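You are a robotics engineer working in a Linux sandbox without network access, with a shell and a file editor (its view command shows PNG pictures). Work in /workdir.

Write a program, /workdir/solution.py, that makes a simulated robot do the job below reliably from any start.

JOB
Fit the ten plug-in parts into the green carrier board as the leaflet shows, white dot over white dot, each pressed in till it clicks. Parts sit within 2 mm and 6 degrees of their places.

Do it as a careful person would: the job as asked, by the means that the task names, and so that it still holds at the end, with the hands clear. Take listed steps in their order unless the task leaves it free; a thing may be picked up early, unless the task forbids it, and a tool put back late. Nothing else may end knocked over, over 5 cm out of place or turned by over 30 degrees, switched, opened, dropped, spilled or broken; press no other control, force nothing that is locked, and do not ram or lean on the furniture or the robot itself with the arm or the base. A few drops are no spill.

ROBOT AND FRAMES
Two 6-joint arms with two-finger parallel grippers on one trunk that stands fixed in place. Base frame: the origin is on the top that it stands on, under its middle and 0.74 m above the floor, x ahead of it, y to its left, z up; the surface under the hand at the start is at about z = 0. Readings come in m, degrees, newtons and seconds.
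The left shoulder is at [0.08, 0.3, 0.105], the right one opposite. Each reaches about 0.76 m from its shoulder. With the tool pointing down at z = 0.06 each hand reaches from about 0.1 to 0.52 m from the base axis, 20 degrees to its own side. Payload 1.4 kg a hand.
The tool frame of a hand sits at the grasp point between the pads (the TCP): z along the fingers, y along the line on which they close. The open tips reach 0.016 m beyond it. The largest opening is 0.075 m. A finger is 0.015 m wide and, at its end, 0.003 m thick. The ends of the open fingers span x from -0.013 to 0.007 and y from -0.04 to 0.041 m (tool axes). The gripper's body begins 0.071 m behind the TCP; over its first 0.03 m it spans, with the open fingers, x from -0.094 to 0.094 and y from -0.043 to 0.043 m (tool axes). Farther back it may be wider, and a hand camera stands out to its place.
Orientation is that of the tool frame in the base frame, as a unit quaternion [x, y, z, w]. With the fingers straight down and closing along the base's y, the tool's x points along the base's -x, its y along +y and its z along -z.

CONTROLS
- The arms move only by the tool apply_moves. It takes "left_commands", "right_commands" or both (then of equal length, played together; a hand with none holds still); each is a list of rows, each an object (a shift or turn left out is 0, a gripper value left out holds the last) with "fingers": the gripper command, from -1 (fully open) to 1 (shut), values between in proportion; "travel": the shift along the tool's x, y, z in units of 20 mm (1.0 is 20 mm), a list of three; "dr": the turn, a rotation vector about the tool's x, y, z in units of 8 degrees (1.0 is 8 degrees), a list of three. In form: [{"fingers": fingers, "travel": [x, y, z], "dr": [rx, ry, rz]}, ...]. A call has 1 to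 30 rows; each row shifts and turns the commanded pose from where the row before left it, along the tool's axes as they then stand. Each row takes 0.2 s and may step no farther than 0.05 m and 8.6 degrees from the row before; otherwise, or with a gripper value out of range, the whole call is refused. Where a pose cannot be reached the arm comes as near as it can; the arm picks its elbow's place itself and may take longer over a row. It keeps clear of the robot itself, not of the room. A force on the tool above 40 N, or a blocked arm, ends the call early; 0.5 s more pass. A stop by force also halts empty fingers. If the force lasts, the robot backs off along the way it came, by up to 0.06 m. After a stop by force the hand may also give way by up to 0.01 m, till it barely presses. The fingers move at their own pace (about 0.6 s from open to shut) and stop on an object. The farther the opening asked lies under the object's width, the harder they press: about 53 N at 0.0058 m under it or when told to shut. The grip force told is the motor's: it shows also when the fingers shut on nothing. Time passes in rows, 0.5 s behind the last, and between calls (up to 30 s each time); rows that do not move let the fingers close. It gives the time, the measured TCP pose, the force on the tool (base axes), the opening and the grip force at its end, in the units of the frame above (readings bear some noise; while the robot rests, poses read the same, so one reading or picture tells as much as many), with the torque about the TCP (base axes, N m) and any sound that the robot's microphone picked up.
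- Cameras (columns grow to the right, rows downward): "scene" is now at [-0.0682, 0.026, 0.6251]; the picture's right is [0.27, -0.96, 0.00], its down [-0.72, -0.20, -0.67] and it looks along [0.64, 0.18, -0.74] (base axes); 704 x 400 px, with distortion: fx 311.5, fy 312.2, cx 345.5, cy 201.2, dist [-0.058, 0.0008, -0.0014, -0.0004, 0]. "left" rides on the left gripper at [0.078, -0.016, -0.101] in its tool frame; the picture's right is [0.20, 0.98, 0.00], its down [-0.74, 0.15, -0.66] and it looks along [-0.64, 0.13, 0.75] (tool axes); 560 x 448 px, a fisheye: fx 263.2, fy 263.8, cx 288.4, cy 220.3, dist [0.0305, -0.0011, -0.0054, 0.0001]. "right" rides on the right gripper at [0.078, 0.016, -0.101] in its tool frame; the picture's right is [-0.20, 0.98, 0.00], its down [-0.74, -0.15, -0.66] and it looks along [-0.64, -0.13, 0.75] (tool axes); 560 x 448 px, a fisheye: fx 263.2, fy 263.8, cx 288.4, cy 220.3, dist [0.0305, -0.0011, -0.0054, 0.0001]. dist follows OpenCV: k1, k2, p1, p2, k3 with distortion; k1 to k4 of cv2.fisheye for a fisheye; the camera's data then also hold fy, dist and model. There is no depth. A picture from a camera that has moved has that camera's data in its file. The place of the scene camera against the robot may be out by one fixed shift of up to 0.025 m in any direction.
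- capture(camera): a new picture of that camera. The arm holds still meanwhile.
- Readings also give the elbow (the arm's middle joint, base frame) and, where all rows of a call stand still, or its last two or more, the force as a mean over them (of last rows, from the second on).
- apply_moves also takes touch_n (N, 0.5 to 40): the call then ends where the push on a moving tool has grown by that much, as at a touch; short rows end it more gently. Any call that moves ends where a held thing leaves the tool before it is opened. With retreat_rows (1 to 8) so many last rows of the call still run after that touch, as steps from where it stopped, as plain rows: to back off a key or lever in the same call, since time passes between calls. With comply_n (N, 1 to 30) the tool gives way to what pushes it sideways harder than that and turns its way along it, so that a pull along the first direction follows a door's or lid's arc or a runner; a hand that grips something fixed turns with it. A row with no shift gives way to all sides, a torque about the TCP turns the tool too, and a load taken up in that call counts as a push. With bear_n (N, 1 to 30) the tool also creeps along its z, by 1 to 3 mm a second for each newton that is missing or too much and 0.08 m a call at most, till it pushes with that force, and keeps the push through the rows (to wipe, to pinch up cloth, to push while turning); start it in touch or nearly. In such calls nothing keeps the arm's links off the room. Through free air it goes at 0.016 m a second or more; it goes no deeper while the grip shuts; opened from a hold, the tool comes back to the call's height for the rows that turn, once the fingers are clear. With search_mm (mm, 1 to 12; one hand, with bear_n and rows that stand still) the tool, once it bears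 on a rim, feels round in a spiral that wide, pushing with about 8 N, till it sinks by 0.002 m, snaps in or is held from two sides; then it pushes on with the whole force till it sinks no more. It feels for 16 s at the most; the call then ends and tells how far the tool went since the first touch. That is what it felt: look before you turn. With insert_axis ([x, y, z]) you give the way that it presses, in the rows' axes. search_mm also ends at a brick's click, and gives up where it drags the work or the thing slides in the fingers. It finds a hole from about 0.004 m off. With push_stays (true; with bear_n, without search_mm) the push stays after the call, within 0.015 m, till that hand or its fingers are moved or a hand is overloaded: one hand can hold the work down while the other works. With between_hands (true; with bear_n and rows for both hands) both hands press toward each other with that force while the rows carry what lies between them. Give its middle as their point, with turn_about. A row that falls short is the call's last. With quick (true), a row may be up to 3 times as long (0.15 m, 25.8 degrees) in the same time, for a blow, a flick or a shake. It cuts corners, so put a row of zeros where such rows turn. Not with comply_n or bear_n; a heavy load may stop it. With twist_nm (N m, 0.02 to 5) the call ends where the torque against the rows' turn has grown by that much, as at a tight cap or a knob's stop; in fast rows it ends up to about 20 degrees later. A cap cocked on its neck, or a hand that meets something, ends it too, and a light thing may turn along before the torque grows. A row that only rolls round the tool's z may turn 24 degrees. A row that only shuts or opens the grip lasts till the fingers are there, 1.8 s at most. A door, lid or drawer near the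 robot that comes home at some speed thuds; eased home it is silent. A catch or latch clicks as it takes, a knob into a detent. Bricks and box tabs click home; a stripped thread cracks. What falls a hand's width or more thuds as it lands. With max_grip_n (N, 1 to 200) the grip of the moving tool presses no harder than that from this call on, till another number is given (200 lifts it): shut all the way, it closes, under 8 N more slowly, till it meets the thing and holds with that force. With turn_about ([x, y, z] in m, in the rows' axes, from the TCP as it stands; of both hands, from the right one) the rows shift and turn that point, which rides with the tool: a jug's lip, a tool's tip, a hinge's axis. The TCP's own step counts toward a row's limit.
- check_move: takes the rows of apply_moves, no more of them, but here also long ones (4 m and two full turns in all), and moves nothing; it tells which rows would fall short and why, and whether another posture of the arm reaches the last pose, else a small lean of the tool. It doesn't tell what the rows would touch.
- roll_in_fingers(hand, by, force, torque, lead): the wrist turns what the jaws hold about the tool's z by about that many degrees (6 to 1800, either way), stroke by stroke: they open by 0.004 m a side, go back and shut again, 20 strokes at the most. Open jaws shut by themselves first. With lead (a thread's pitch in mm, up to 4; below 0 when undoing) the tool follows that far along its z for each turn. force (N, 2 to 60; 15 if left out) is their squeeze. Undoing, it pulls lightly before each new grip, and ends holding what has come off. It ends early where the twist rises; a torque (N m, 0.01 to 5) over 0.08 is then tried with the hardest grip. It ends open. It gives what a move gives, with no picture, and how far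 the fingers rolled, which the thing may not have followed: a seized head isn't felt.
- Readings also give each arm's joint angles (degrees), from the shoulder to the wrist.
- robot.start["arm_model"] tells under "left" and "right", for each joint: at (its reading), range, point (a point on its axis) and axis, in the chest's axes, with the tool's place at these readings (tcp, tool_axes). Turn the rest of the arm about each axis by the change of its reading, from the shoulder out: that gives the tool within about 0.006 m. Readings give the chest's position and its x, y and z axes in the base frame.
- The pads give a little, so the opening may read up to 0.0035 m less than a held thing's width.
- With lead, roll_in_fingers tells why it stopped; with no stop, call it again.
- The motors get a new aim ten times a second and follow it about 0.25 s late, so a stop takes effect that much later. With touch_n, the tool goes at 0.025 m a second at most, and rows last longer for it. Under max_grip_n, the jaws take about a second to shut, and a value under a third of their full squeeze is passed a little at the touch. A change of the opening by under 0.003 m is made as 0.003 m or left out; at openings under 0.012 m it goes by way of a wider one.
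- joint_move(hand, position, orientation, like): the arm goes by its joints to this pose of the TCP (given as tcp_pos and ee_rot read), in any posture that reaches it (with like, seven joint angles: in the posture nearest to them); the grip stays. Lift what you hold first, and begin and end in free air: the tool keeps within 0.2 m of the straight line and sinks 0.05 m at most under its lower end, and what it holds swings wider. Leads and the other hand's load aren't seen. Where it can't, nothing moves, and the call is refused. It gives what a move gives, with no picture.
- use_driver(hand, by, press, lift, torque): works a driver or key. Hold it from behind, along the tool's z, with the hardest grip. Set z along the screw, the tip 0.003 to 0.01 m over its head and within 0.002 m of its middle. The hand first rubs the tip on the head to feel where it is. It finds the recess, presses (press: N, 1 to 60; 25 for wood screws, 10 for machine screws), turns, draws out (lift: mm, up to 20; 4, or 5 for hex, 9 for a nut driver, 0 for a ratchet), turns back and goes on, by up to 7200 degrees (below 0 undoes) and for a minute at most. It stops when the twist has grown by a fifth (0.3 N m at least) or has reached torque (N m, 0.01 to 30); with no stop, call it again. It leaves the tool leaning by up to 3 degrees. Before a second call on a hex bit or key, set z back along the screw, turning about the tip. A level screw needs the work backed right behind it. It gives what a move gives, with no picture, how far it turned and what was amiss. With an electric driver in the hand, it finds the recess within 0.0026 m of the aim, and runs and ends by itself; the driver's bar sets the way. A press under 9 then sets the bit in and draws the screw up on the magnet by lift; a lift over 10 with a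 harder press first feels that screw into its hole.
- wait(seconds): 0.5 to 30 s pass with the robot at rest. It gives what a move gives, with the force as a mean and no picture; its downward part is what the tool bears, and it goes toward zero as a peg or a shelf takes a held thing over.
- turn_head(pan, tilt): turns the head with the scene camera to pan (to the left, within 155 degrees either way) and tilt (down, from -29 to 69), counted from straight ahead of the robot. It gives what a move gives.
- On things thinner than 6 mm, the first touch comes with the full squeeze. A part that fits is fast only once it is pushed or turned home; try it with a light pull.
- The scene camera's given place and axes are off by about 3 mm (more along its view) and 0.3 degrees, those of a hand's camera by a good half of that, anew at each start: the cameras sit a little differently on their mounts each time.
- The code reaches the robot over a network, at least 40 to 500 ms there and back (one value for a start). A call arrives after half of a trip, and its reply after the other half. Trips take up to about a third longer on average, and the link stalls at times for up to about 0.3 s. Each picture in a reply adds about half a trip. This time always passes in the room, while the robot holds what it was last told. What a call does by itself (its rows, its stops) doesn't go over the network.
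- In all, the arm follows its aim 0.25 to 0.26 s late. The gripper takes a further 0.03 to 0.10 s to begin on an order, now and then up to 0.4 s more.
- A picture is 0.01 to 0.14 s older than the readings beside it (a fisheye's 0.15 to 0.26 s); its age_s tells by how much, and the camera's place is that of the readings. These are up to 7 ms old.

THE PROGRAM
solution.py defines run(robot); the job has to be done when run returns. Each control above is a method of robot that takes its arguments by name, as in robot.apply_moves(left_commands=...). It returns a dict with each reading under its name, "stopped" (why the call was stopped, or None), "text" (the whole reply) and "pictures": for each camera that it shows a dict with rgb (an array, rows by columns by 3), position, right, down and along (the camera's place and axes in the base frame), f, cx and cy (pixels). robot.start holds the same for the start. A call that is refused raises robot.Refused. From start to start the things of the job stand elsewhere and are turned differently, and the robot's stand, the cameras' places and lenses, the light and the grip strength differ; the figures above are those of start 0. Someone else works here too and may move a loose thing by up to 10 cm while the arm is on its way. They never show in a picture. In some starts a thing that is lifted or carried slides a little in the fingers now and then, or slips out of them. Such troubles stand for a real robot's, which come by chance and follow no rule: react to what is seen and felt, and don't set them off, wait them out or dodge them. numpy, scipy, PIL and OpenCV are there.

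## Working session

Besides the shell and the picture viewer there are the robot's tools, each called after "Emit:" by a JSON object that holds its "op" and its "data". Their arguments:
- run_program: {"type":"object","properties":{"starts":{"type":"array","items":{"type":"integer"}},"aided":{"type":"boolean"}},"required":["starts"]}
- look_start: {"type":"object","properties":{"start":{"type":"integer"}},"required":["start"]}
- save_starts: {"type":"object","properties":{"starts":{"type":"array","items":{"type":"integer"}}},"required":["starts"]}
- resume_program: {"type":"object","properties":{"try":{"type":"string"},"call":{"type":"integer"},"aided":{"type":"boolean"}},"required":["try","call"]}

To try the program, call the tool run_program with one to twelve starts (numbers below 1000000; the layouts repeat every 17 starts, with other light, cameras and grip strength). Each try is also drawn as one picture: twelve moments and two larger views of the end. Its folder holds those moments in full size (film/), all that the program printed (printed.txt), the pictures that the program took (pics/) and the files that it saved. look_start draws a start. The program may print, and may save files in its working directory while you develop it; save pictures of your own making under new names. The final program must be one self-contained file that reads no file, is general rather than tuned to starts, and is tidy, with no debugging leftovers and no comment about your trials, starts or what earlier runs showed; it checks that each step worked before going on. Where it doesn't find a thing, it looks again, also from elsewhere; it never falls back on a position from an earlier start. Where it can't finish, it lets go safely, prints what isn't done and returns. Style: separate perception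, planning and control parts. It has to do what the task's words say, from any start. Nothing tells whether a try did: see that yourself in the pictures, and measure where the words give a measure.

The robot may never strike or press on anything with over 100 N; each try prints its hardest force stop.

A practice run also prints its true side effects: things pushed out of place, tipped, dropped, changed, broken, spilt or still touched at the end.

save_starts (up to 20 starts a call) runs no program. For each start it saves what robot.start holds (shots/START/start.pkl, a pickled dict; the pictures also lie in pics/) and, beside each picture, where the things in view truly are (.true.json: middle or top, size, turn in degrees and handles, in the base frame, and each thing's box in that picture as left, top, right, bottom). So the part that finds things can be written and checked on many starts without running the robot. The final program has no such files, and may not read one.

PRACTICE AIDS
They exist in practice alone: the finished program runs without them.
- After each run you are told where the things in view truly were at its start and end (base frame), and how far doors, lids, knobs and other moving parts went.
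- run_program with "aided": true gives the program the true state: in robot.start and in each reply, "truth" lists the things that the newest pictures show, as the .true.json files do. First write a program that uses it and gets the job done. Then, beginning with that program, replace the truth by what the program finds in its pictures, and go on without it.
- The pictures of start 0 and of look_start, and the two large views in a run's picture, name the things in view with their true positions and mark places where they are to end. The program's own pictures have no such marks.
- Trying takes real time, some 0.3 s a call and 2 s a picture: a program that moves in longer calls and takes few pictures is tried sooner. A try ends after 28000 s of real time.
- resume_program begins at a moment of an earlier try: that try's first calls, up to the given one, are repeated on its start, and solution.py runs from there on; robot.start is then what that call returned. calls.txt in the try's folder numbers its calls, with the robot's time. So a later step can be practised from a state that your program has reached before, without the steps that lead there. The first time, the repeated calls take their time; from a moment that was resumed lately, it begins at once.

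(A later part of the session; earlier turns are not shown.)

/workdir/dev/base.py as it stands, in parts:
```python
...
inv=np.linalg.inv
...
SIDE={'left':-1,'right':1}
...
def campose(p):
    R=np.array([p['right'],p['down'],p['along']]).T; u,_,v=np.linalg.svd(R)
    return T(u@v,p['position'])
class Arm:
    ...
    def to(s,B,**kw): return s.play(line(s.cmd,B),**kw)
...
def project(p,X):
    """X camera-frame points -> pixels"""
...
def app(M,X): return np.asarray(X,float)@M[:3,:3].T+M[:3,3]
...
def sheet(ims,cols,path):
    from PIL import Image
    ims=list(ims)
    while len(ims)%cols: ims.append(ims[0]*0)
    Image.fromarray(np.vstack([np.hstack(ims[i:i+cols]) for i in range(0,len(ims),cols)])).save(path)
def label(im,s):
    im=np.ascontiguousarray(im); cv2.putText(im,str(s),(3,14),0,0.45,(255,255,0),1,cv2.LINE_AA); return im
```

View /workdir/pics/a.png

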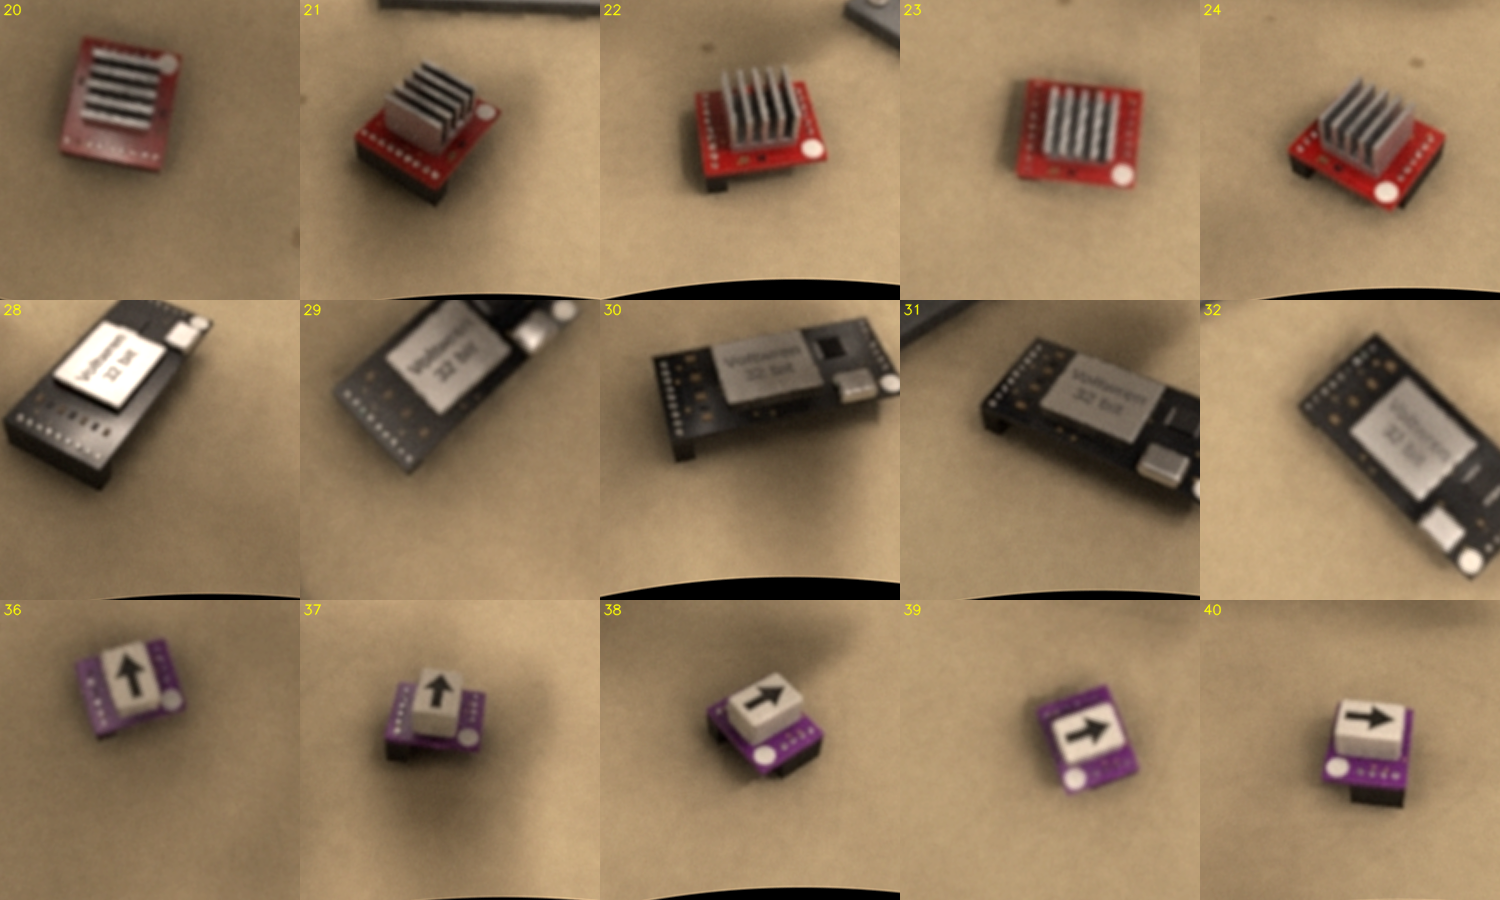

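View /workdir/pics/b.png

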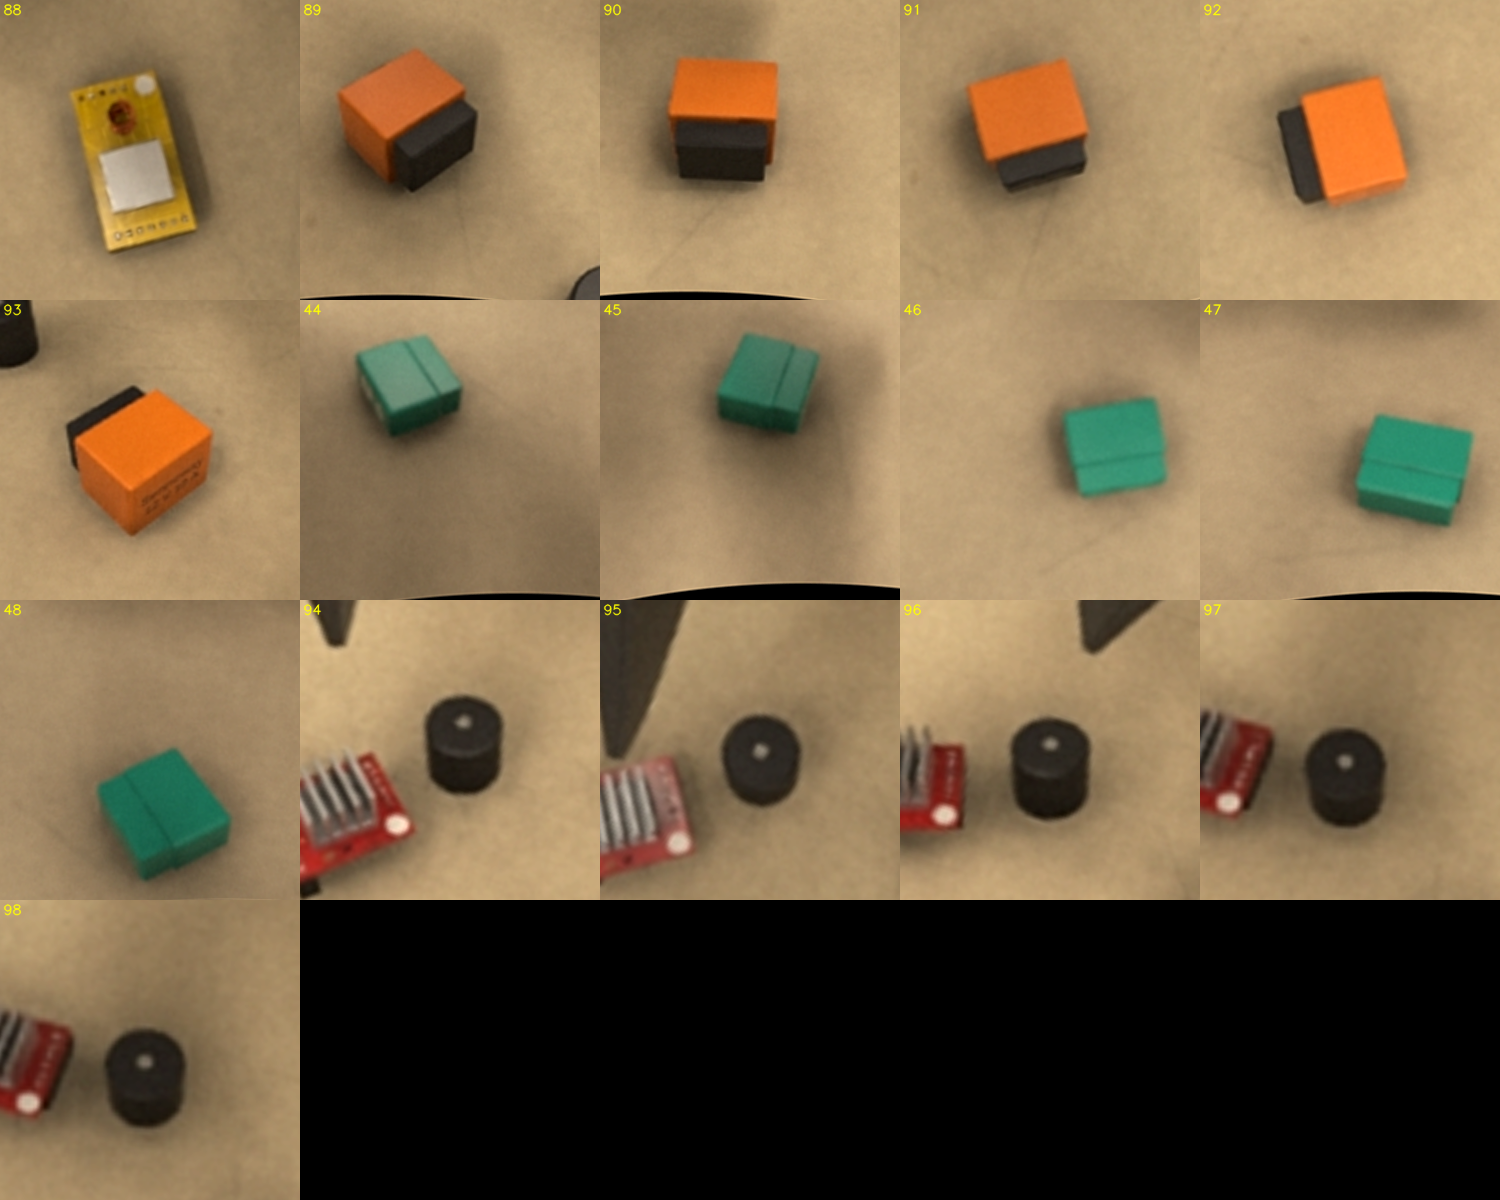

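```bash
cd /workdir; python3 - <<'EOF'
import sys; sys.path.insert(0,'/workdir/dev')
from base import *
L=[x for x in pickle.load(open('/workdir/runs/005_start6/log.pkl','rb')) if x[0]=='pic']
idx=[n for n,x in enumerate(L) if x[4]=='board']
print(idx)
ims=[label(cv2.resize(L[n][2]['rgb'][::-1,::-1][150:],None,fx=1.4,fy=1.4,interpolation=cv2.INTER_CUBIC),n) for n in [1,2,5,9,10,16]]
sheet(ims,2,'/workdir/pics/a.png')
EOF
```

```text
[0, 1, 2, 3, 4, 5, 6, 7, 8, 9, 10, 11, 12, 13, 14, 15, 16, 17, 18, 19, 51, 52, 53, 54, 55, 56, 57, 58, 59, 60, 61, 62, 63, 64, 65, 66, 67, 68, 69, 70]
```

View /workdir/pics/a.png

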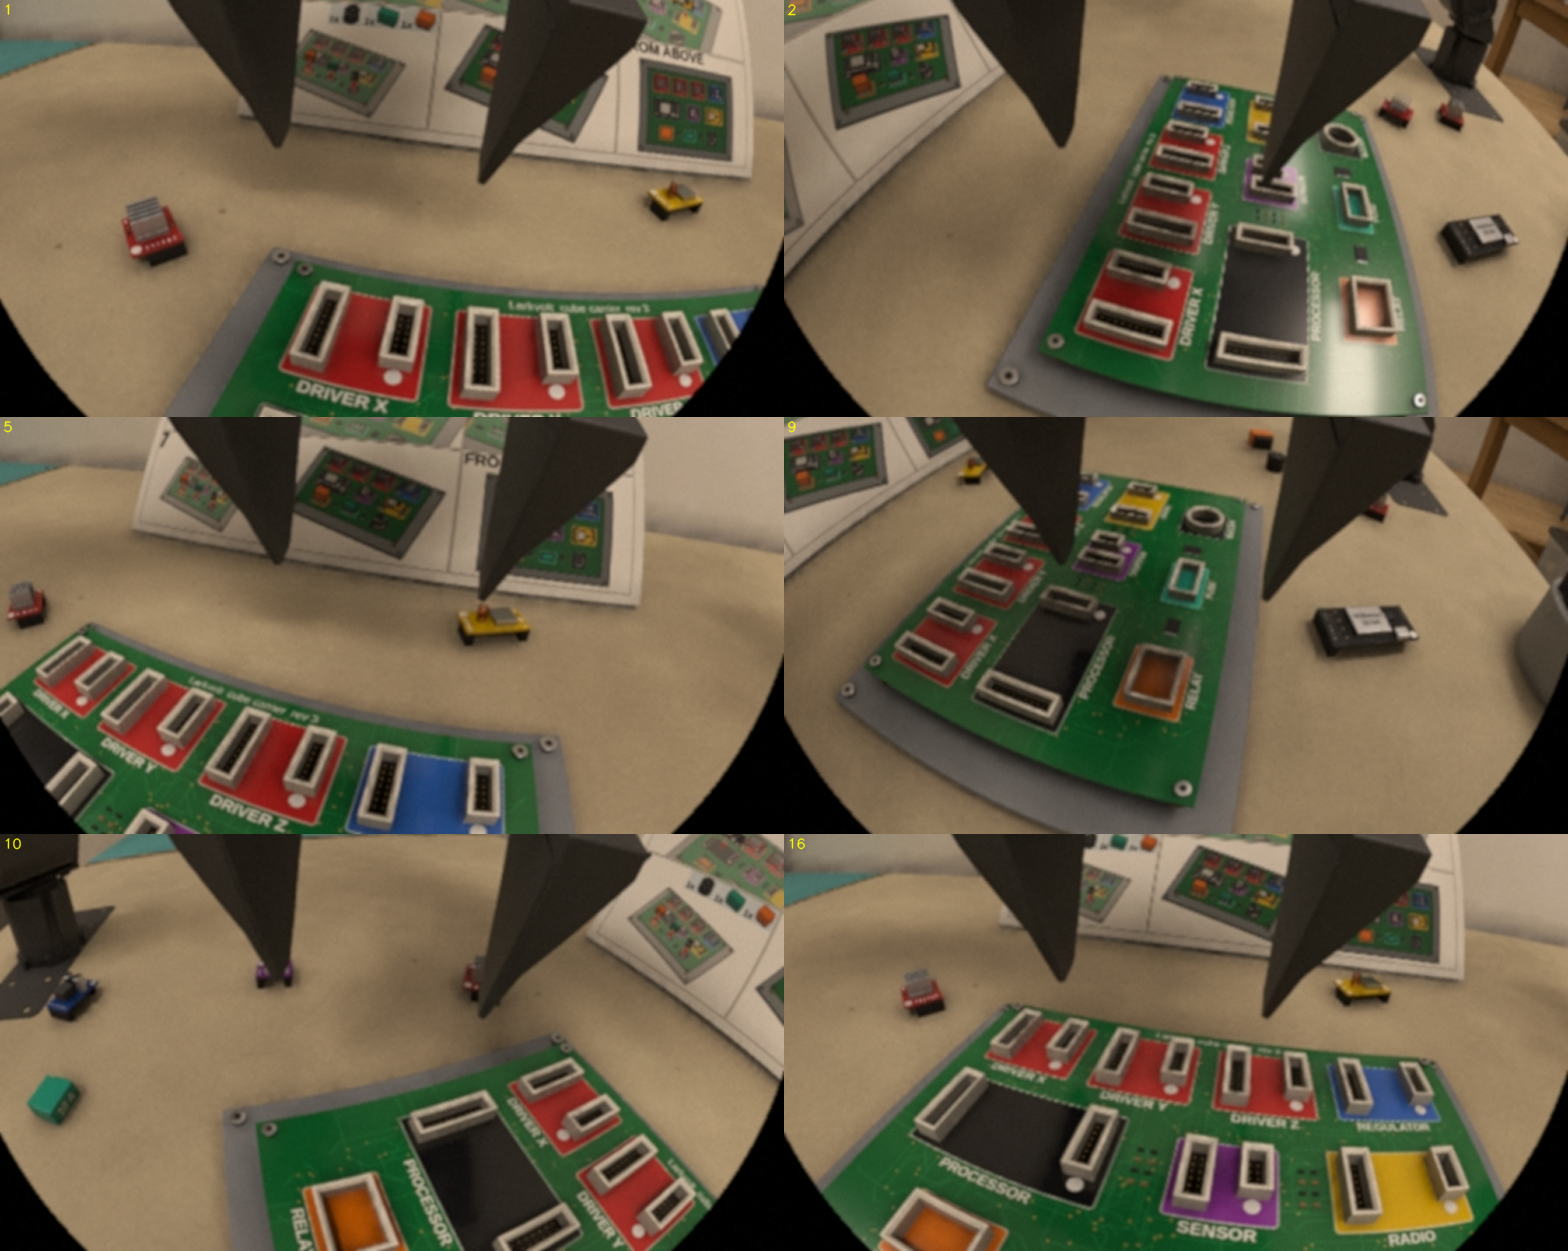

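```bash
cd /workdir; cat >> dev/base.py <<'EOF'
def ortho(p,C,x0,x1,y0,y1,z,res=0.0002,B=np.eye(4)):
    """top view: rows = -x, cols = -y"""
    xs=np.arange(x1,x0,-res); ys=np.arange(y1,y0,-res)
    X=np.stack(np.broadcast_arrays(xs[:,None],ys[None,:],z),-1)
    uv=project(p,app(inv(C)@B,X)).astype(np.float32)
    return cv2.remap(p['rgb'],uv[...,0],uv[...,1],cv2.INTER_CUBIC)
EOF
python3 - <<'EOF'
import sys; sys.path.insert(0,'/workdir/dev')
from base import *
d=pickle.load(open('/workdir/shots/6/start.pkl','rb'))
p=d['pictures']['scene']
a=ortho(p,campose(p),0.22,0.42,-0.15,0.12,0.012,0.0004)
L=[x for x in pickle.load(open('/workdir/runs/005_start6/log.pkl','rb')) if x[0]=='pic']
ims=[label(a,'scene')]
for n in (15,17,66):
    p=L[n][2]; ims.append(label(ortho(p,campose(p),0.22,0.42,-0.15,0.12,0.012,0.0004),n))
sheet(ims,2,'/workdir/pics/a.png')
EOF
```

```text
(no output)
```

View /workdir/pics/a.png

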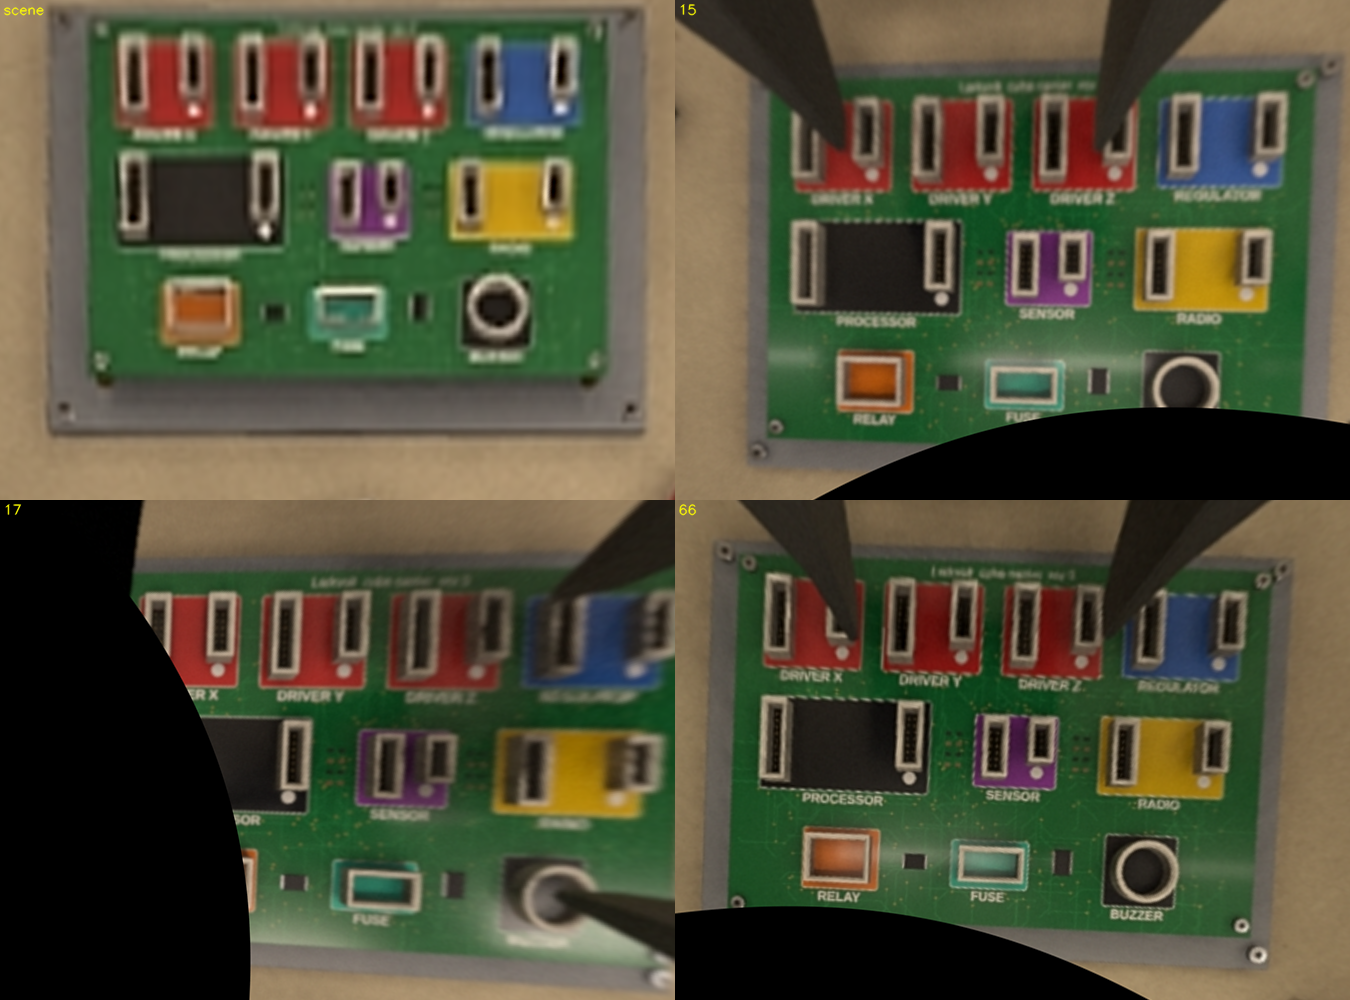

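```bash
mkdir -p /workdir/src && cd /workdir && cat > src/a_geometry.py <<'EOF'
# =============================================================================
# GEOMETRY
# =============================================================================

rad, deg, inv, norm = np.radians, np.degrees, np.linalg.inv, np.linalg.norm
MM = 0.001
UP = np.array([0.0, 0.0, 1.0])


def rot_x(a):
    c, s = np.cos(a), np.sin(a)
    return np.array([[1, 0, 0], [0, c, -s], [0, s, c]])


def rot_y(a):
    c, s = np.cos(a), np.sin(a)
    return np.array([[c, 0, s], [0, 1, 0], [-s, 0, c]])


def rot_z(a):
    c, s = np.cos(a), np.sin(a)
    return np.array([[c, -s, 0], [s, c, 0], [0, 0, 1]])


def rot_of(vector):
    return cv2.Rodrigues(np.asarray(vector, float))[0]


def rotvec(pose):
    return Rotation.from_matrix(pose[:3, :3]).as_rotvec()


def frame(rotation=np.eye(3), at=(0, 0, 0)):
    pose = np.eye(4)
    pose[:3, :3], pose[:3, 3] = rotation, at
    return pose


def shift(x, y, z):
    return frame(at=(x, y, z))


def carry(pose, points):
    return np.asarray(points, float) @ pose[:3, :3].T + pose[:3, 3]


def nudge(pose, twist):
    """The pose after a small shift and turn in its own axes."""
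    return pose @ frame(rot_of(twist[3:]), twist[:3])


def twist_between(a, b):
    step = inv(a) @ b
    return np.r_[step[:3, 3], rotvec(step)]


def heading(pose):
    return np.arctan2(pose[1, 0], pose[0, 0])


def wrap(angle):
    return (angle + np.pi) % (2 * np.pi) - np.pi


def unit(vector):
    return np.asarray(vector, float) / norm(vector)
EOF
cat > src/c_render.py <<'EOF'
# =============================================================================
# PERCEPTION: pictures, drawing the models, fitting them
# =============================================================================

class Picture:
    """One camera picture with its lens model."""

    _ray_tables = {}

    def __init__(self, data):
        self.rgb = np.asarray(data["rgb"], np.float32) / 255
        self.focal = np.array([data["f"], data.get("fy", data["f"])])
        self.centre = np.array([data["cx"], data["cy"]])
        self.dist = np.asarray(data.get("dist", np.zeros(5)), float)
        self.fisheye = data.get("model") == "fisheye"
        u, _, v = np.linalg.svd(np.array([data["right"], data["down"], data["along"]]).T)
        self.given = frame(u @ v, data["position"])
        self.size = self.rgb.shape[1], self.rgb.shape[0]
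        self.valid = np.ones(self.rgb.shape[:2], bool)
        if self.fisheye:
            self.valid = self.ray_table(1)[..., 2] > np.cos(FISHEYE_EDGE)

    def project(self, points):
        """Pixels of points that are given in the camera's frame."""
        k = self.dist
        if self.fisheye:
            radius = np.hypot(points[..., 0], points[..., 1]) + 1e-12
            angle = np.minimum(np.arctan2(radius, points[..., 2]), 1.6)
            gain = angle * np.polyval([k[3], k[2], k[1], k[0], 1], angle ** 2) / radius
            flat = points[..., :2] * gain[..., None]
        else:
            flat = np.clip(points[..., :2] / np.maximum(points[..., 2:], 1e-3), -1.6, 1.6)
            flat = flat + self._distortion(flat)
        return flat * self.focal + self.centre

    def _distortion(self, flat):
        k, x, y = self.dist, flat[..., 0], flat[..., 1]
        r2 = x * x + y * y
        radial = r2 * (k[0] + r2 * (k[1] + r2 * k[4]))
        return np.stack([x * radial + 2 * k[2] * x * y + k[3] * (r2 + 2 * x * x),
                         y * radial + 2 * k[3] * x * y + k[2] * (r2 + 2 * y * y)], -1)

    def rays(self, pixels):
        """Unit rays through pixels, in the camera's frame."""
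        k, seen = self.dist, (np.asarray(pixels, float) - self.centre) / self.focal
        if self.fisheye:
            angle = radius = norm(seen, axis=-1, keepdims=True) + 1e-12
            for _ in range(5):
                angle = radius / np.polyval([k[3], k[2], k[1], k[0], 1], angle ** 2)
            return np.concatenate([seen * np.sin(angle) / radius, np.cos(angle)], -1)
        flat = seen
        for _ in range(8):
            flat = seen - self._distortion(flat)
        ray = np.concatenate([flat, np.ones_like(flat[..., :1])], -1)
        return ray / norm(ray, axis=-1, keepdims=True)

    def ray_table(self, fine):
        """Rays for the whole picture, fine x fine of them to a pixel."""
        key = (fine, self.size, *self.focal, *self.centre, *self.dist)
        if key not in self._ray_tables:
            axes = [(np.arange(n * fine) + 0.5) / fine - 0.5 for n in self.size]
            rows = [self.rays(np.stack([axes[0], np.full_like(axes[0], y)], -1)) for y in axes[1]]
            self._ray_tables[key] = np.array(rows, np.float32)
        return self._ray_tables[key]

    def window(self, points, margin):
        """The pixel box (left, top, right, bottom) round some points."""
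        pixels = self.project(points)
        low = np.clip(np.floor(pixels.min(0)) - margin, 0, self.size)
        high = np.clip(np.ceil(pixels.max(0)) + margin + 1, 0, self.size)
        return tuple(int(v) for v in (*low, *high))

    def pixel_jacobian(self, points):
        step = 1e-5
        return np.stack([self.project(points + step * axis) - self.project(points - step * axis)
                         for axis in np.eye(3)], -1) / (2 * step)


def blur(image, sigma):
    return cv2.GaussianBlur(image, (0, 0), sigma, borderType=cv2.BORDER_REPLICATE) if sigma else image


def grow(mask, pixels):
    kernel = cv2.getStructuringElement(cv2.MORPH_ELLIPSE, (2 * pixels + 1,) * 2)
    return cv2.dilate(mask.astype(np.uint8), kernel) > 0


def sample(image, pixels):
    pixels = pixels.astype(np.float32)
    return cv2.remap(image, pixels[:, :1], pixels[:, 1:], cv2.INTER_LINEAR,
                     borderMode=cv2.BORDER_REPLICATE)[:, 0]


def extreme(values, rows, pick, better):
    """Per pixel, the least or greatest of some planes' values, and that plane."""
    best, plane = values[rows[0]], np.full(values.shape[1:], rows[0], np.int16)
    for row in rows[1:]:
        plane[better(values[row], best)] = row
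        best = pick(best, values[row])
    return best, plane


def cut(planes, camera, rays):
    """Inverse distances at which rays enter and leave a convex body, with the planes met."""
    slack = planes[:, 3] - planes[:, :3] @ camera[:3, 3]
    slack[np.abs(slack) < 1e-7] = 1e-7
    slopes = (planes[:, :3] @ camera[:3, :3] / slack[:, None]).astype(np.float32)
    values = (slopes @ rays.reshape(-1, 3).T).reshape(len(planes), *rays.shape[:2])
    front, back = np.flatnonzero(slack < 0), np.flatnonzero(slack > 0)
    if not len(front):
        nothing = np.zeros(rays.shape[:2], np.float32)
        return nothing, nothing.astype(np.int16), nothing, values
    enter, plane = extreme(values, front, np.minimum, np.less)
    leave = np.maximum(values[back].max(0), 0) if len(back) else np.zeros_like(enter)
    return enter, plane, leave, (values, back)


class Drawing:
    """Models ray-cast into a window of a picture: which face each ray meets, and how near."""

    def __init__(self, picture, items, window, fine=2):
        self.picture, self.window, self.fine = picture, window, fine
        left, top, right, bottom = window
        self.pixels = np.s_[top:bottom, left:right]
        rays = picture.ray_table(fine)[top * fine:bottom * fine, left * fine:right * fine]
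        self.face = np.zeros(rays.shape[:2], np.int16)
        self.nearness = np.zeros(rays.shape[:2], np.float32)
        self.owner = np.concatenate([[-1]] + [np.full(len(m.colours), i) for i, (m, _) in enumerate(items)])
        self.expected = np.vstack([[1, 1, 1]] + [model.colours for model, _ in items]).astype(np.float32)
        first = 1
        for model, pose in items:
            self._draw(model, pose, rays, first)
            first += len(model.colours)

    def _draw(self, model, pose, rays, first):
        camera = inv(pose)
        probes = self.picture.project(carry(pose, model.probes)) - self.window[:2]
        limit = rays.shape[1], rays.shape[0]
        low, high = probes.min(1), probes.max(1)
        margin = 1.5 + 0.02 * (high - low).max(1, keepdims=True)
        low = np.clip((low - margin) * self.fine, 0, limit).astype(int)
        high = np.clip((high + margin + 1) * self.fine, 0, limit).astype(int)
        for solid, (x0, y0), (x1, y1) in zip(model.solids, low, high):
            if x1 <= x0 or y1 <= y0:
                continue
            area = np.s_[y0:y1, x0:x1]
            enter, plane, leave, _ = cut(solid.planes, camera, rays[area])
            hit, face = enter > leave, solid.faces[plane]
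            if solid.hollow is not None and hit.any():
                mouth, _, wall, (values, back) = cut(solid.hollow.planes, camera, rays[area])
                inside = (mouth >= enter) & (wall < enter)
                plane = extreme(values, back, np.maximum, np.greater)[1]
                enter = np.where(inside, wall, enter)
                face = np.where(inside, solid.hollow.faces[plane], face)
            hit &= enter > self.nearness[area]
            np.copyto(self.nearness[area], enter, where=hit)
            np.copyto(self.face[area], face + np.int16(first), where=hit)

    def shrink(self, image):
        left, top, right, bottom = self.window
        return cv2.resize(image, (right - left, bottom - top), interpolation=cv2.INTER_AREA)

    def paint(self, colours, sigma):
        return blur(self.shrink(np.take(colours, self.face, axis=0)), sigma)

    def cover(self, item):
        """The share of each pixel that shows one of the items."""
        return self.shrink(np.take((self.owner == item).astype(np.float32), self.face))

    def shares(self):
        """A sparse matrix: the share of each pixel that each face covers."""
        height, width = (n // self.fine for n in self.face.shape)
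        faces = self.face.reshape(height, self.fine, width, self.fine).transpose(0, 2, 1, 3).ravel()
        count = self.fine ** 2
        return sparse.csr_matrix((np.full(len(faces), 1 / count, np.float32), faces.astype(np.int32),
                                  np.arange(0, len(faces) + 1, count)), (height * width, len(self.owner)))

    def seen_colours(self, usable, start, trust):
        """The colour of each face as the picture shows it; small faces stay near their start colour."""
        shares, image = self.shares(), self.picture.rgb[self.pixels]
        weight = usable.astype(np.float32)
        area = (shares.T @ weight.ravel())[:, None]
        colours = start.copy()
        for _ in range(4):
            drawn = blur((shares @ colours).reshape(image.shape), LENS_BLUR)
            error = blur((image - drawn) * weight[..., None], LENS_BLUR)
            colours += (shares.T @ error.reshape(-1, 3) + trust * (start - colours)) / (area + trust)
        return np.clip(colours, 0, 1)

    def nearest_surface(self, reach):
        """For each pixel, the distance to the nearest surface within reach, and the item it belongs to."""
        middle = np.s_[self.fine // 2::self.fine, self.fine // 2::self.fine]
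        nearness, owner = self.nearness[middle], self.owner[self.face[middle]]
        kernel = cv2.getStructuringElement(cv2.MORPH_ELLIPSE, (2 * reach + 1,) * 2)
        best, whose = np.zeros_like(nearness), np.full(owner.shape, -1)
        for item in np.unique(owner[owner >= 0]):
            near = cv2.dilate(np.where(owner == item, nearness, 0).astype(np.float32), kernel)
            whose[near > best] = item
            best = np.maximum(best, near)
        return 1 / np.maximum(best, 1e-3), whose


def band_pass(image, usable, sigma):
    """An image smoothed by sigma and freed from slow changes of light."""
    weight = usable.astype(np.float32)[..., None].repeat(3, -1)
    smooth = [blur(image * weight, s) / (blur(weight, s) + 1e-4) for s in (sigma, 2.5 + 2 * sigma)]
    return smooth[0] - 0.85 * smooth[1]


class Match:
    """A drawing set against the picture, to pull one of its items into place."""

    def __init__(self, drawing, item, pose, colours, usable, sigma, most=5000):
        picture = self.picture = drawing.picture
        self.corner = np.array(drawing.window[:2])
        self.seen = band_pass(picture.rgb[drawing.pixels], usable, sigma)
        self.drawn = band_pass(drawing.paint(colours, LENS_BLUR), usable, sigma)
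        slope = np.stack([cv2.Scharr(self.drawn, cv2.CV_32F, *d) / 32 for d in ((1, 0), (0, 1))], -1)
        reach = int(round(1.5 + sigma))
        distance, whose = drawing.nearest_surface(reach)
        strength = np.sqrt((slope ** 2).sum((2, 3))) * ((whose == item) & ~grow(~usable, reach - 1))
        rows, cols = np.nonzero(strength > max(0.06 * strength.max(), 1e-3))
        keep = np.s_[::len(rows) // most + 1]
        rows, cols = self.at = rows[keep], cols[keep]
        self.count = len(rows)
        points = picture.ray_table(1)[drawing.pixels][rows, cols] * distance[rows, cols, None]
        self.points = carry(inv(pose), points)
        self.template = self.drawn[rows, cols]
        along = slope[rows, cols] @ (picture.pixel_jacobian(points.astype(float)) @ pose[:3, :3])
        self.jacobian = np.concatenate([along, np.cross(self.points[:, None], along)], -1)

    def residual(self, pose):
        return sample(self.seen, self.picture.project(carry(pose, self.points)) - self.corner) - self.template

    def normal_equations(self, pose):
        """The information matrix and the pull on the item's twist."""
        error = self.residual(pose)
        size = (error ** 2).sum(1)
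        scale = max(np.median(size), 1e-4)
        weight = 1 / (scale + size / 3) / PIXELS_PER_SAMPLE
        weighted = (self.jacobian * weight[:, None, None]).reshape(-1, 6)
        return weighted.T @ self.jacobian.reshape(-1, 6), -weighted.T @ error.ravel()

    def agreement(self, pose):
        """The correlation of drawn and seen, 1 at best."""
        drawn = self.template - self.template.mean(0)
        seen = self.residual(pose) + self.template
        seen -= seen.mean(0)
        return float((drawn * seen).sum() / (norm(drawn) * norm(seen) + 1e-9))
EOF
cat > src/b_solids.py <<'EOF'
# =============================================================================
# MODELS: the shapes of the board, the parts and the fingers (sizes in mm)
# =============================================================================

class Solid:
    """A convex body given by its planes, perhaps with a convex hollow that is open at the top."""

    def __init__(self, planes, faces, low, high):
        self.planes, self.faces = np.asarray(planes, float), np.asarray(faces, np.int16)
        self.low, self.high = np.asarray(low, float), np.asarray(high, float)
        self.hollow = None


class Model:
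    """Solids whose faces have an expected colour, relative to that of the table."""

    def __init__(self):
        self.solids, self.tags, self._colours = [], {}, []

    def _face(self, tag, colour):
        if tag not in self.tags:
            self.tags[tag] = len(self._colours)
            self._colours.append(colour)
        return self.tags[tag]

    def _prism(self, name, material, normals, offsets, sides, z, low, high):
        top, side = (np.array(c) for c in MATERIALS[material])
        planes = [(*n, 0, d * MM) for n, d in zip(normals, offsets)] + [(0, 0, 1, z[1] * MM), (0, 0, -1, -z[0] * MM)]
        if z[1] - z[0] < 0.3:
            faces = [self._face((name, material, "top"), top)] * len(planes)
        else:
            faces = [self._face((name, material, s), side) for s in sides]
            faces += [self._face((name, material, "top"), top), self._face((name, material, "foot"), side)]
        return Solid(planes, faces, np.r_[low, z[0]] * MM, np.r_[high, z[1]] * MM)

    def _block(self, name, material, at, size, z):
        low, high = np.subtract(at, np.divide(size, 2)), np.add(at, np.divide(size, 2))
        return self._prism(name, material, [(1, 0), (-1, 0), (0, 1), (0, -1)],
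                           [high[0], -low[0], high[1], -low[1]], ["+x", "-x", "+y", "-y"], z, low, high)

    def _disc(self, name, material, at, radius, z):
        count = 20 if radius > 4 else 10
        angles = np.arange(count) * 2 * np.pi / count
        normals = np.c_[np.cos(angles), np.sin(angles)]
        offsets = normals @ at + radius * (1 - 1.6 / count ** 2)
        sides = [i * 4 // count for i in range(count)]
        return self._prism(name, material, normals, offsets, sides, z, np.subtract(at, radius), np.add(at, radius))

    def _shape(self, name, material, at, size, z):
        return (self._block if np.ndim(size) else self._disc)(name, material, at, size, z)

    def add(self, name, material, at, size, z):
        """A block (size: length and width) or an upright cylinder (size: radius) between two heights."""
        self.solids.append(self._shape(name, material, at, size, z))
        return self

    def hollow(self, name, lining, floor, at, size, bottom):
        """Hollows out the last solid from its top down to the given height."""
        outer = self.solids[-1]
        outer.hollow = self._shape(name, lining, at, size, (bottom, outer.high[2] / MM + 0.01))
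        outer.hollow.faces[-1] = self._face((name, floor, "floor"), np.array(MATERIALS[floor][0]))

    def add_hull(self, name, material, corners):
        corners = np.asarray(corners, float) * MM
        planes = np.unique(ConvexHull(corners).equations.round(7), axis=0) * (1, 1, 1, -1)
        faces = [self._face((name, material, int(np.argmax(np.r_[p[:3], -p[:3]]))), np.array(MATERIALS[material][1]))
                 for p in planes]
        self.solids.append(Solid(planes, faces, corners.min(0), corners.max(0)))
        return self

    def done(self):
        grid = np.array(list(itertools.product((0, 0.25, 0.5, 0.75, 1), (0, 0.25, 0.5, 0.75, 1), (0, 1))))
        self.probes = np.array([s.low + grid * (s.high - s.low) for s in self.solids])
        self.colours = np.array(self._colours, np.float32)
        self.low, self.high = self.probes.min((0, 1)), self.probes.max((0, 1))
        self.outline = self.low + grid * (self.high - self.low)
        return self
EOF
cat > dev/vis.py <<'EOF'
import sys, itertools, pickle, time, json
import numpy as np, cv2
from scipy import sparse
from scipy.spatial import ConvexHull
from scipy.spatial.transform import Rotation
sys.path.insert(0,'/workdir/dev')
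from base import sheet,label,zoom,fk,ik,joints,meas,campose,SIDE
np.set_printoptions(precision=3, suppress=True, linewidth=170)
FISHEYE_EDGE=np.radians(59); LENS_BLUR=0.9; PIXELS_PER_SAMPLE=12
MATERIALS={k:(v,tuple(0.7*x for x in v)) for k,v in dict(
 green=(0.16,0.55,0.3),grey=(0.6,0.7,0.95),white=(1.15,1.3,1.6),lining=(0.5,0.55,0.65),dark=(0.15,0.17,0.2),black=(0.2,0.23,0.3),
 red=(0.85,0.22,0.28),blue=(0.25,0.5,1.3),purple=(0.6,0.25,1.1),yellow=(1.1,1.0,0.15),orange=(1.2,0.65,0.2),teal=(0.15,0.85,1.0),
 metal=(0.9,1.0,1.25),copper=(0.7,0.35,0.15),finger=(0.25,0.28,0.35),table=(1,1,1)).items()}
for f in ('a_geometry','b_solids','c_render'): exec(open(f'/workdir/src/{f}.py').read())
def pics(run): return [x for x in pickle.load(open(f'/workdir/runs/{run}/log.pkl','rb')) if x[0]=='pic']
def u8(x,k=1): 
    x=np.clip(x*255,0,255).astype(np.uint8)
    return cv2.resize(x,None,fx=k,fy=k,interpolation=cv2.INTER_CUBIC) if k!=1 else x
EOF
cat > dev/boardfit.py <<'EOF'
from vis import *
P0=dict(zb=20.,hs=6.,wall=1.5,sw=4.8,PW=200.,PH=140.,zp=4.,GW=228.,GH=166.,dotr=2.4,rowa=43.,rowb=-1.,rowc=-44.,padx=9.,pady=10.)
MOD=dict(d0=(28,24,'red',-70,'rowa'),d1=(28,24,'red',-25,'rowa'),d2=(28,24,'red',20,'rowa'),reg=(34,22,'blue',68,'rowa'),
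 cpu=(56,26,'black',-57,'rowb'),sen=(22,18,'purple',8,'rowb'),rad=(38,20,'yellow',63,'rowb'))
for k,(L,W,c,u,r) in MOD.items():
    P0[k+'_u']=u; t=k if k[0]!='d' else 'd'
    P0.update({t+'_sx':L/2-3,t+'_l1':W-1.,t+'_l2':W-7.,t+'_o2':3.,t+'_dx':L/2-3,t+'_dy':-W/2+1.})
P0.update(rel_u=-57.,rel_a=21.,rel_b=14.,rel_pa=30.,rel_pb=25.,fus_u=0.,fus_a=21.,fus_b=9.,fus_pa=30.,fus_pb=18.,buz_u=57.,buz_r=9.3,buz_p=27.,hs2=6.,wall2=1.5)
def board(P):
    m=Model(); zb=P['zb']; w=P['wall']
    m.add('plate','grey',(0,0),(P['GW'],P['GH']),(-zb,P['zp']-zb))
    m.add('pcb','green',(0,0),(P['PW'],P['PH']),(-2,0))
    for k,(L,W,c,u,r) in MOD.items():
        t=k if k[0]!='d' else 'd'; u=P[k+'_u']; v=P[r]
        m.add(k,c,(u,v),(L+P['padx'],W+P['pady']),(0,0.05))
        m.add(k+'dot','white',(u+P[t+'_dx'],v+P[t+'_dy']),P['dotr'],(0,0.1))
        for at,l in (((u-P[t+'_sx'],v),P[t+'_l1']),((u+P[t+'_sx'],v+P[t+'_o2']),P[t+'_l2'])):
            n=k+str(l)
            m.add(n,'white',at,(P['sw']+2*w,l+2*w),(0,P['hs'])); m.hollow(n,'lining','dark',at,(P['sw'],l),0.5)
    w=P['wall2']
    for k,c in (('rel','orange'),('fus','teal')):
        at=(P[k+'_u'],P['rowc'])
        m.add(k,c,at,(P[k+'_pa'],P[k+'_pb']),(0,0.05))
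        m.add(k,'white',at,(P[k+'_a']+2*w,P[k+'_b']+2*w),(0,P['hs2'])); m.hollow(k,'lining',c,at,(P[k+'_a'],P[k+'_b']),0.1)
    at=(P['buz_u'],P['rowc'])
    m.add('buz','black',at,(P['buz_p'],)*2,(0,0.05)); m.add('buz','white',at,P['buz_r']+w,(0,P['hs2'])); m.hollow('buz','lining','black',at,P['buz_r'],0.1)
    return m.done()
def gripmask(h,L):
    ims=np.array([x[2]['rgb'] for x in L if x[1]==h]).astype(np.float32).mean(-1)
    m=np.percentile(ims,75,axis=0)<88
    n,lab,st,_=cv2.connectedComponentsWithStats(m.astype(np.uint8))
    return grow(np.isin(lab,[i for i in range(1,n) if st[i,4]>3000]),4)
def fit(pic,model,pose,usable,sigmas,gain=(0.6,0.5,0.37),show=False):
    for sg in sigmas:
        win=pic.window(carry(pose,model.outline),10)
        d=Drawing(pic,[(model,pose)],win,1 if sg>1.2 else 2); us=usable[d.pixels]
        col=d.expected*np.float32(gain)
        if sg<2.5: col=d.seen_colours(us,col,3)
        m=Match(d,0,pose,col,us,sg)
        for it in range(12):
            H,g=m.normal_equations(pose); s=np.linalg.solve(H+np.diag([1e4]*3+[1e2]*3),g); pose=nudge(pose,s)
            if norm(s[:3])<2e-5: break
    return pose,m.agreement(pose),d,col,m
if __name__=='__main__':
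    L=pics('005_start6'); G={h:gripmask(h,L) for h in ('left','right')}
    model=board(P0); B=frame(rot_z(-np.pi/2),(0.333,-0.016,0.02))
    out={}; ims=[]
    for n,x in enumerate(L):
        if x[4]!='board': continue
        pic=Picture(x[2]); us=pic.valid&~G[x[1]]; t=time.time()
        best=None
        for dx,dy in [(0,0),(0.012,0),(-0.012,0),(0,0.012),(0,-0.012),(-0.02,0.01),(0.01,0.02)]:
            r=fit(pic,model,inv(pic.given)@shift(dx,dy,0)@B,us,[10,6,4,2.5])
            if best is None or r[1]>best[1]: best=r
            if r[1]>0.75: break
        pose,a,d,col,m=fit(pic,model,best[0],us,[1.5,1,0.6])
        W=pic.given@pose
        print(n,round(best[1],2),round(a,2),W[:3,3],deg(rotvec(W@inv(B))),round(time.time()-t,2),flush=True)
        out[n]=(pose,a)
    pickle.dump((out,G),open('/workdir/dev/bposes.pkl','wb'))
EOF
cd dev; python3 boardfit.py
```

```text
0 0.76 0.8 [ 0.312 -0.017  0.022] [-1.762 -4.155 -1.231] 0.37
1 0.8 0.73 [ 0.31  -0.016  0.023] [-1.495 -4.608 -1.697] 0.63
2 0.46 0.73 [ 0.315 -0.018  0.025] [-3.446 -1.313 -1.948] 1.65
3 0.75 0.75 [ 0.312 -0.021  0.023] [-0.197 -3.37  -0.946] 0.67
4 0.34 0.52 [ 0.316 -0.019  0.032] [-2.05  -4.183 -2.064] 1.74
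5 0.76 0.75 [ 0.311 -0.021  0.021] [-2.808 -2.215 -2.009] 0.25
6 0.67 0.74 [ 0.316 -0.022  0.02 ] [-3.984 -1.31  -2.013] 1.6
7 0.73 0.8 [ 0.308 -0.019  0.027] [-2.672 -2.255 -1.099] 1.42
8 0.67 0.76 [ 0.305 -0.021  0.027] [-2.017 -1.834 -1.397] 1.37
9 0.57 0.73 [ 0.309 -0.021  0.03 ] [-2.997 -1.275 -1.728] 1.42
10 0.75 0.76 [ 0.307 -0.023  0.028] [-2.819 -1.327 -0.874] 0.25
11 0.53 0.71 [ 0.308 -0.027  0.029] [-3.442  0.571 -1.849] 1.48
12 0.72 0.79 [ 0.307 -0.025  0.023] [-2.923 -1.006 -1.521] 1.44
13 0.75 0.78 [ 0.311 -0.026  0.023] [-3.486 -1.33  -1.795] 0.6
14 0.24 0.27 [0.372 0.036 0.086] [ 6.196 24.326  1.127] 1.73
15 0.76 0.81 [ 0.311 -0.02   0.023] [-3.266 -2.467 -1.298] 0.37
16 0.74 0.72 [ 0.308 -0.022  0.024] [-2.443 -2.048 -1.77 ] 1.66
17 0.66 0.74 [ 0.312 -0.022  0.025] [-2.961 -1.211 -2.115] 1.64
18 0.74 0.73 [ 0.308 -0.024  0.026] [-3.285 -1.226 -1.135] 1.73
19 0.56 0.72 [ 0.311 -0.027  0.025] [-4.176  0.384 -1.42 ] 1.91
51 0.72 0.72 [0.317 0.003 0.021] [ 1.487 -1.754 -2.542] 1.2
52 0.77 0.71 [ 0.308 -0.003  0.027] [-1.825 -1.638 -2.647] 0.66
53 0.79 0.75 [ 0.322 -0.006  0.018] [-1.682 -2.484 -2.744] 0.3
54 0.78 0.7 [ 0.323 -0.001  0.021] [ 0.266 -2.699 -3.123] 0.31
55 0.73 0.73 [ 0.315 -0.007  0.022] [-1.167 -0.247 -2.328] 1.67
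56 0.68 0.72 [ 0.329 -0.009  0.02 ] [-0.276 -1.785 -2.552] 1.73
57 0.62 0.74 [ 0.318 -0.013  0.023] [-1.573 -1.489 -1.979] 1.97
58 0.64 0.77 [ 0.315 -0.001  0.023] [ 1.687 -1.661 -2.126] 1.49
59 0.74 0.77 [ 0.306 -0.006  0.025] [-0.705 -1.039 -2.43 ] 1.16
60 0.51 0.74 [ 0.307 -0.01   0.012] [12.057  0.452 -3.019] 1.38
61 0.76 0.82 [ 0.321 -0.01   0.02 ] [-1.124 -1.683 -2.492] 0.36
62 0.71 0.78 [ 0.321 -0.005  0.024] [ 0.806 -1.613 -2.619] 1.78
63 0.75 0.79 [ 0.313 -0.011  0.022] [-0.84  -0.717 -2.866] 1.5
64 0.76 0.79 [ 0.326 -0.013  0.023] [ 0.091 -2.072 -2.25 ] 0.29
65 0.68 0.77 [ 0.315 -0.016  0.024] [-0.903 -1.272 -2.486] 1.68
66 0.74 0.78 [ 0.318 -0.006  0.02 ] [-0.835 -2.338 -2.405] 1.77
67 0.76 0.74 [ 0.319 -0.002  0.023] [ 1.094 -1.826 -2.503] 0.43
68 0.74 0.73 [ 0.31  -0.007  0.024] [-0.827 -0.888 -2.58 ] 1.51
69 0.66 0.74 [ 0.324 -0.009  0.022] [ 0.518 -2.038 -2.339] 1.71
70 0.67 0.72 [ 0.313 -0.012  0.024] [-0.859 -2.036 -2.338] 2.05
```

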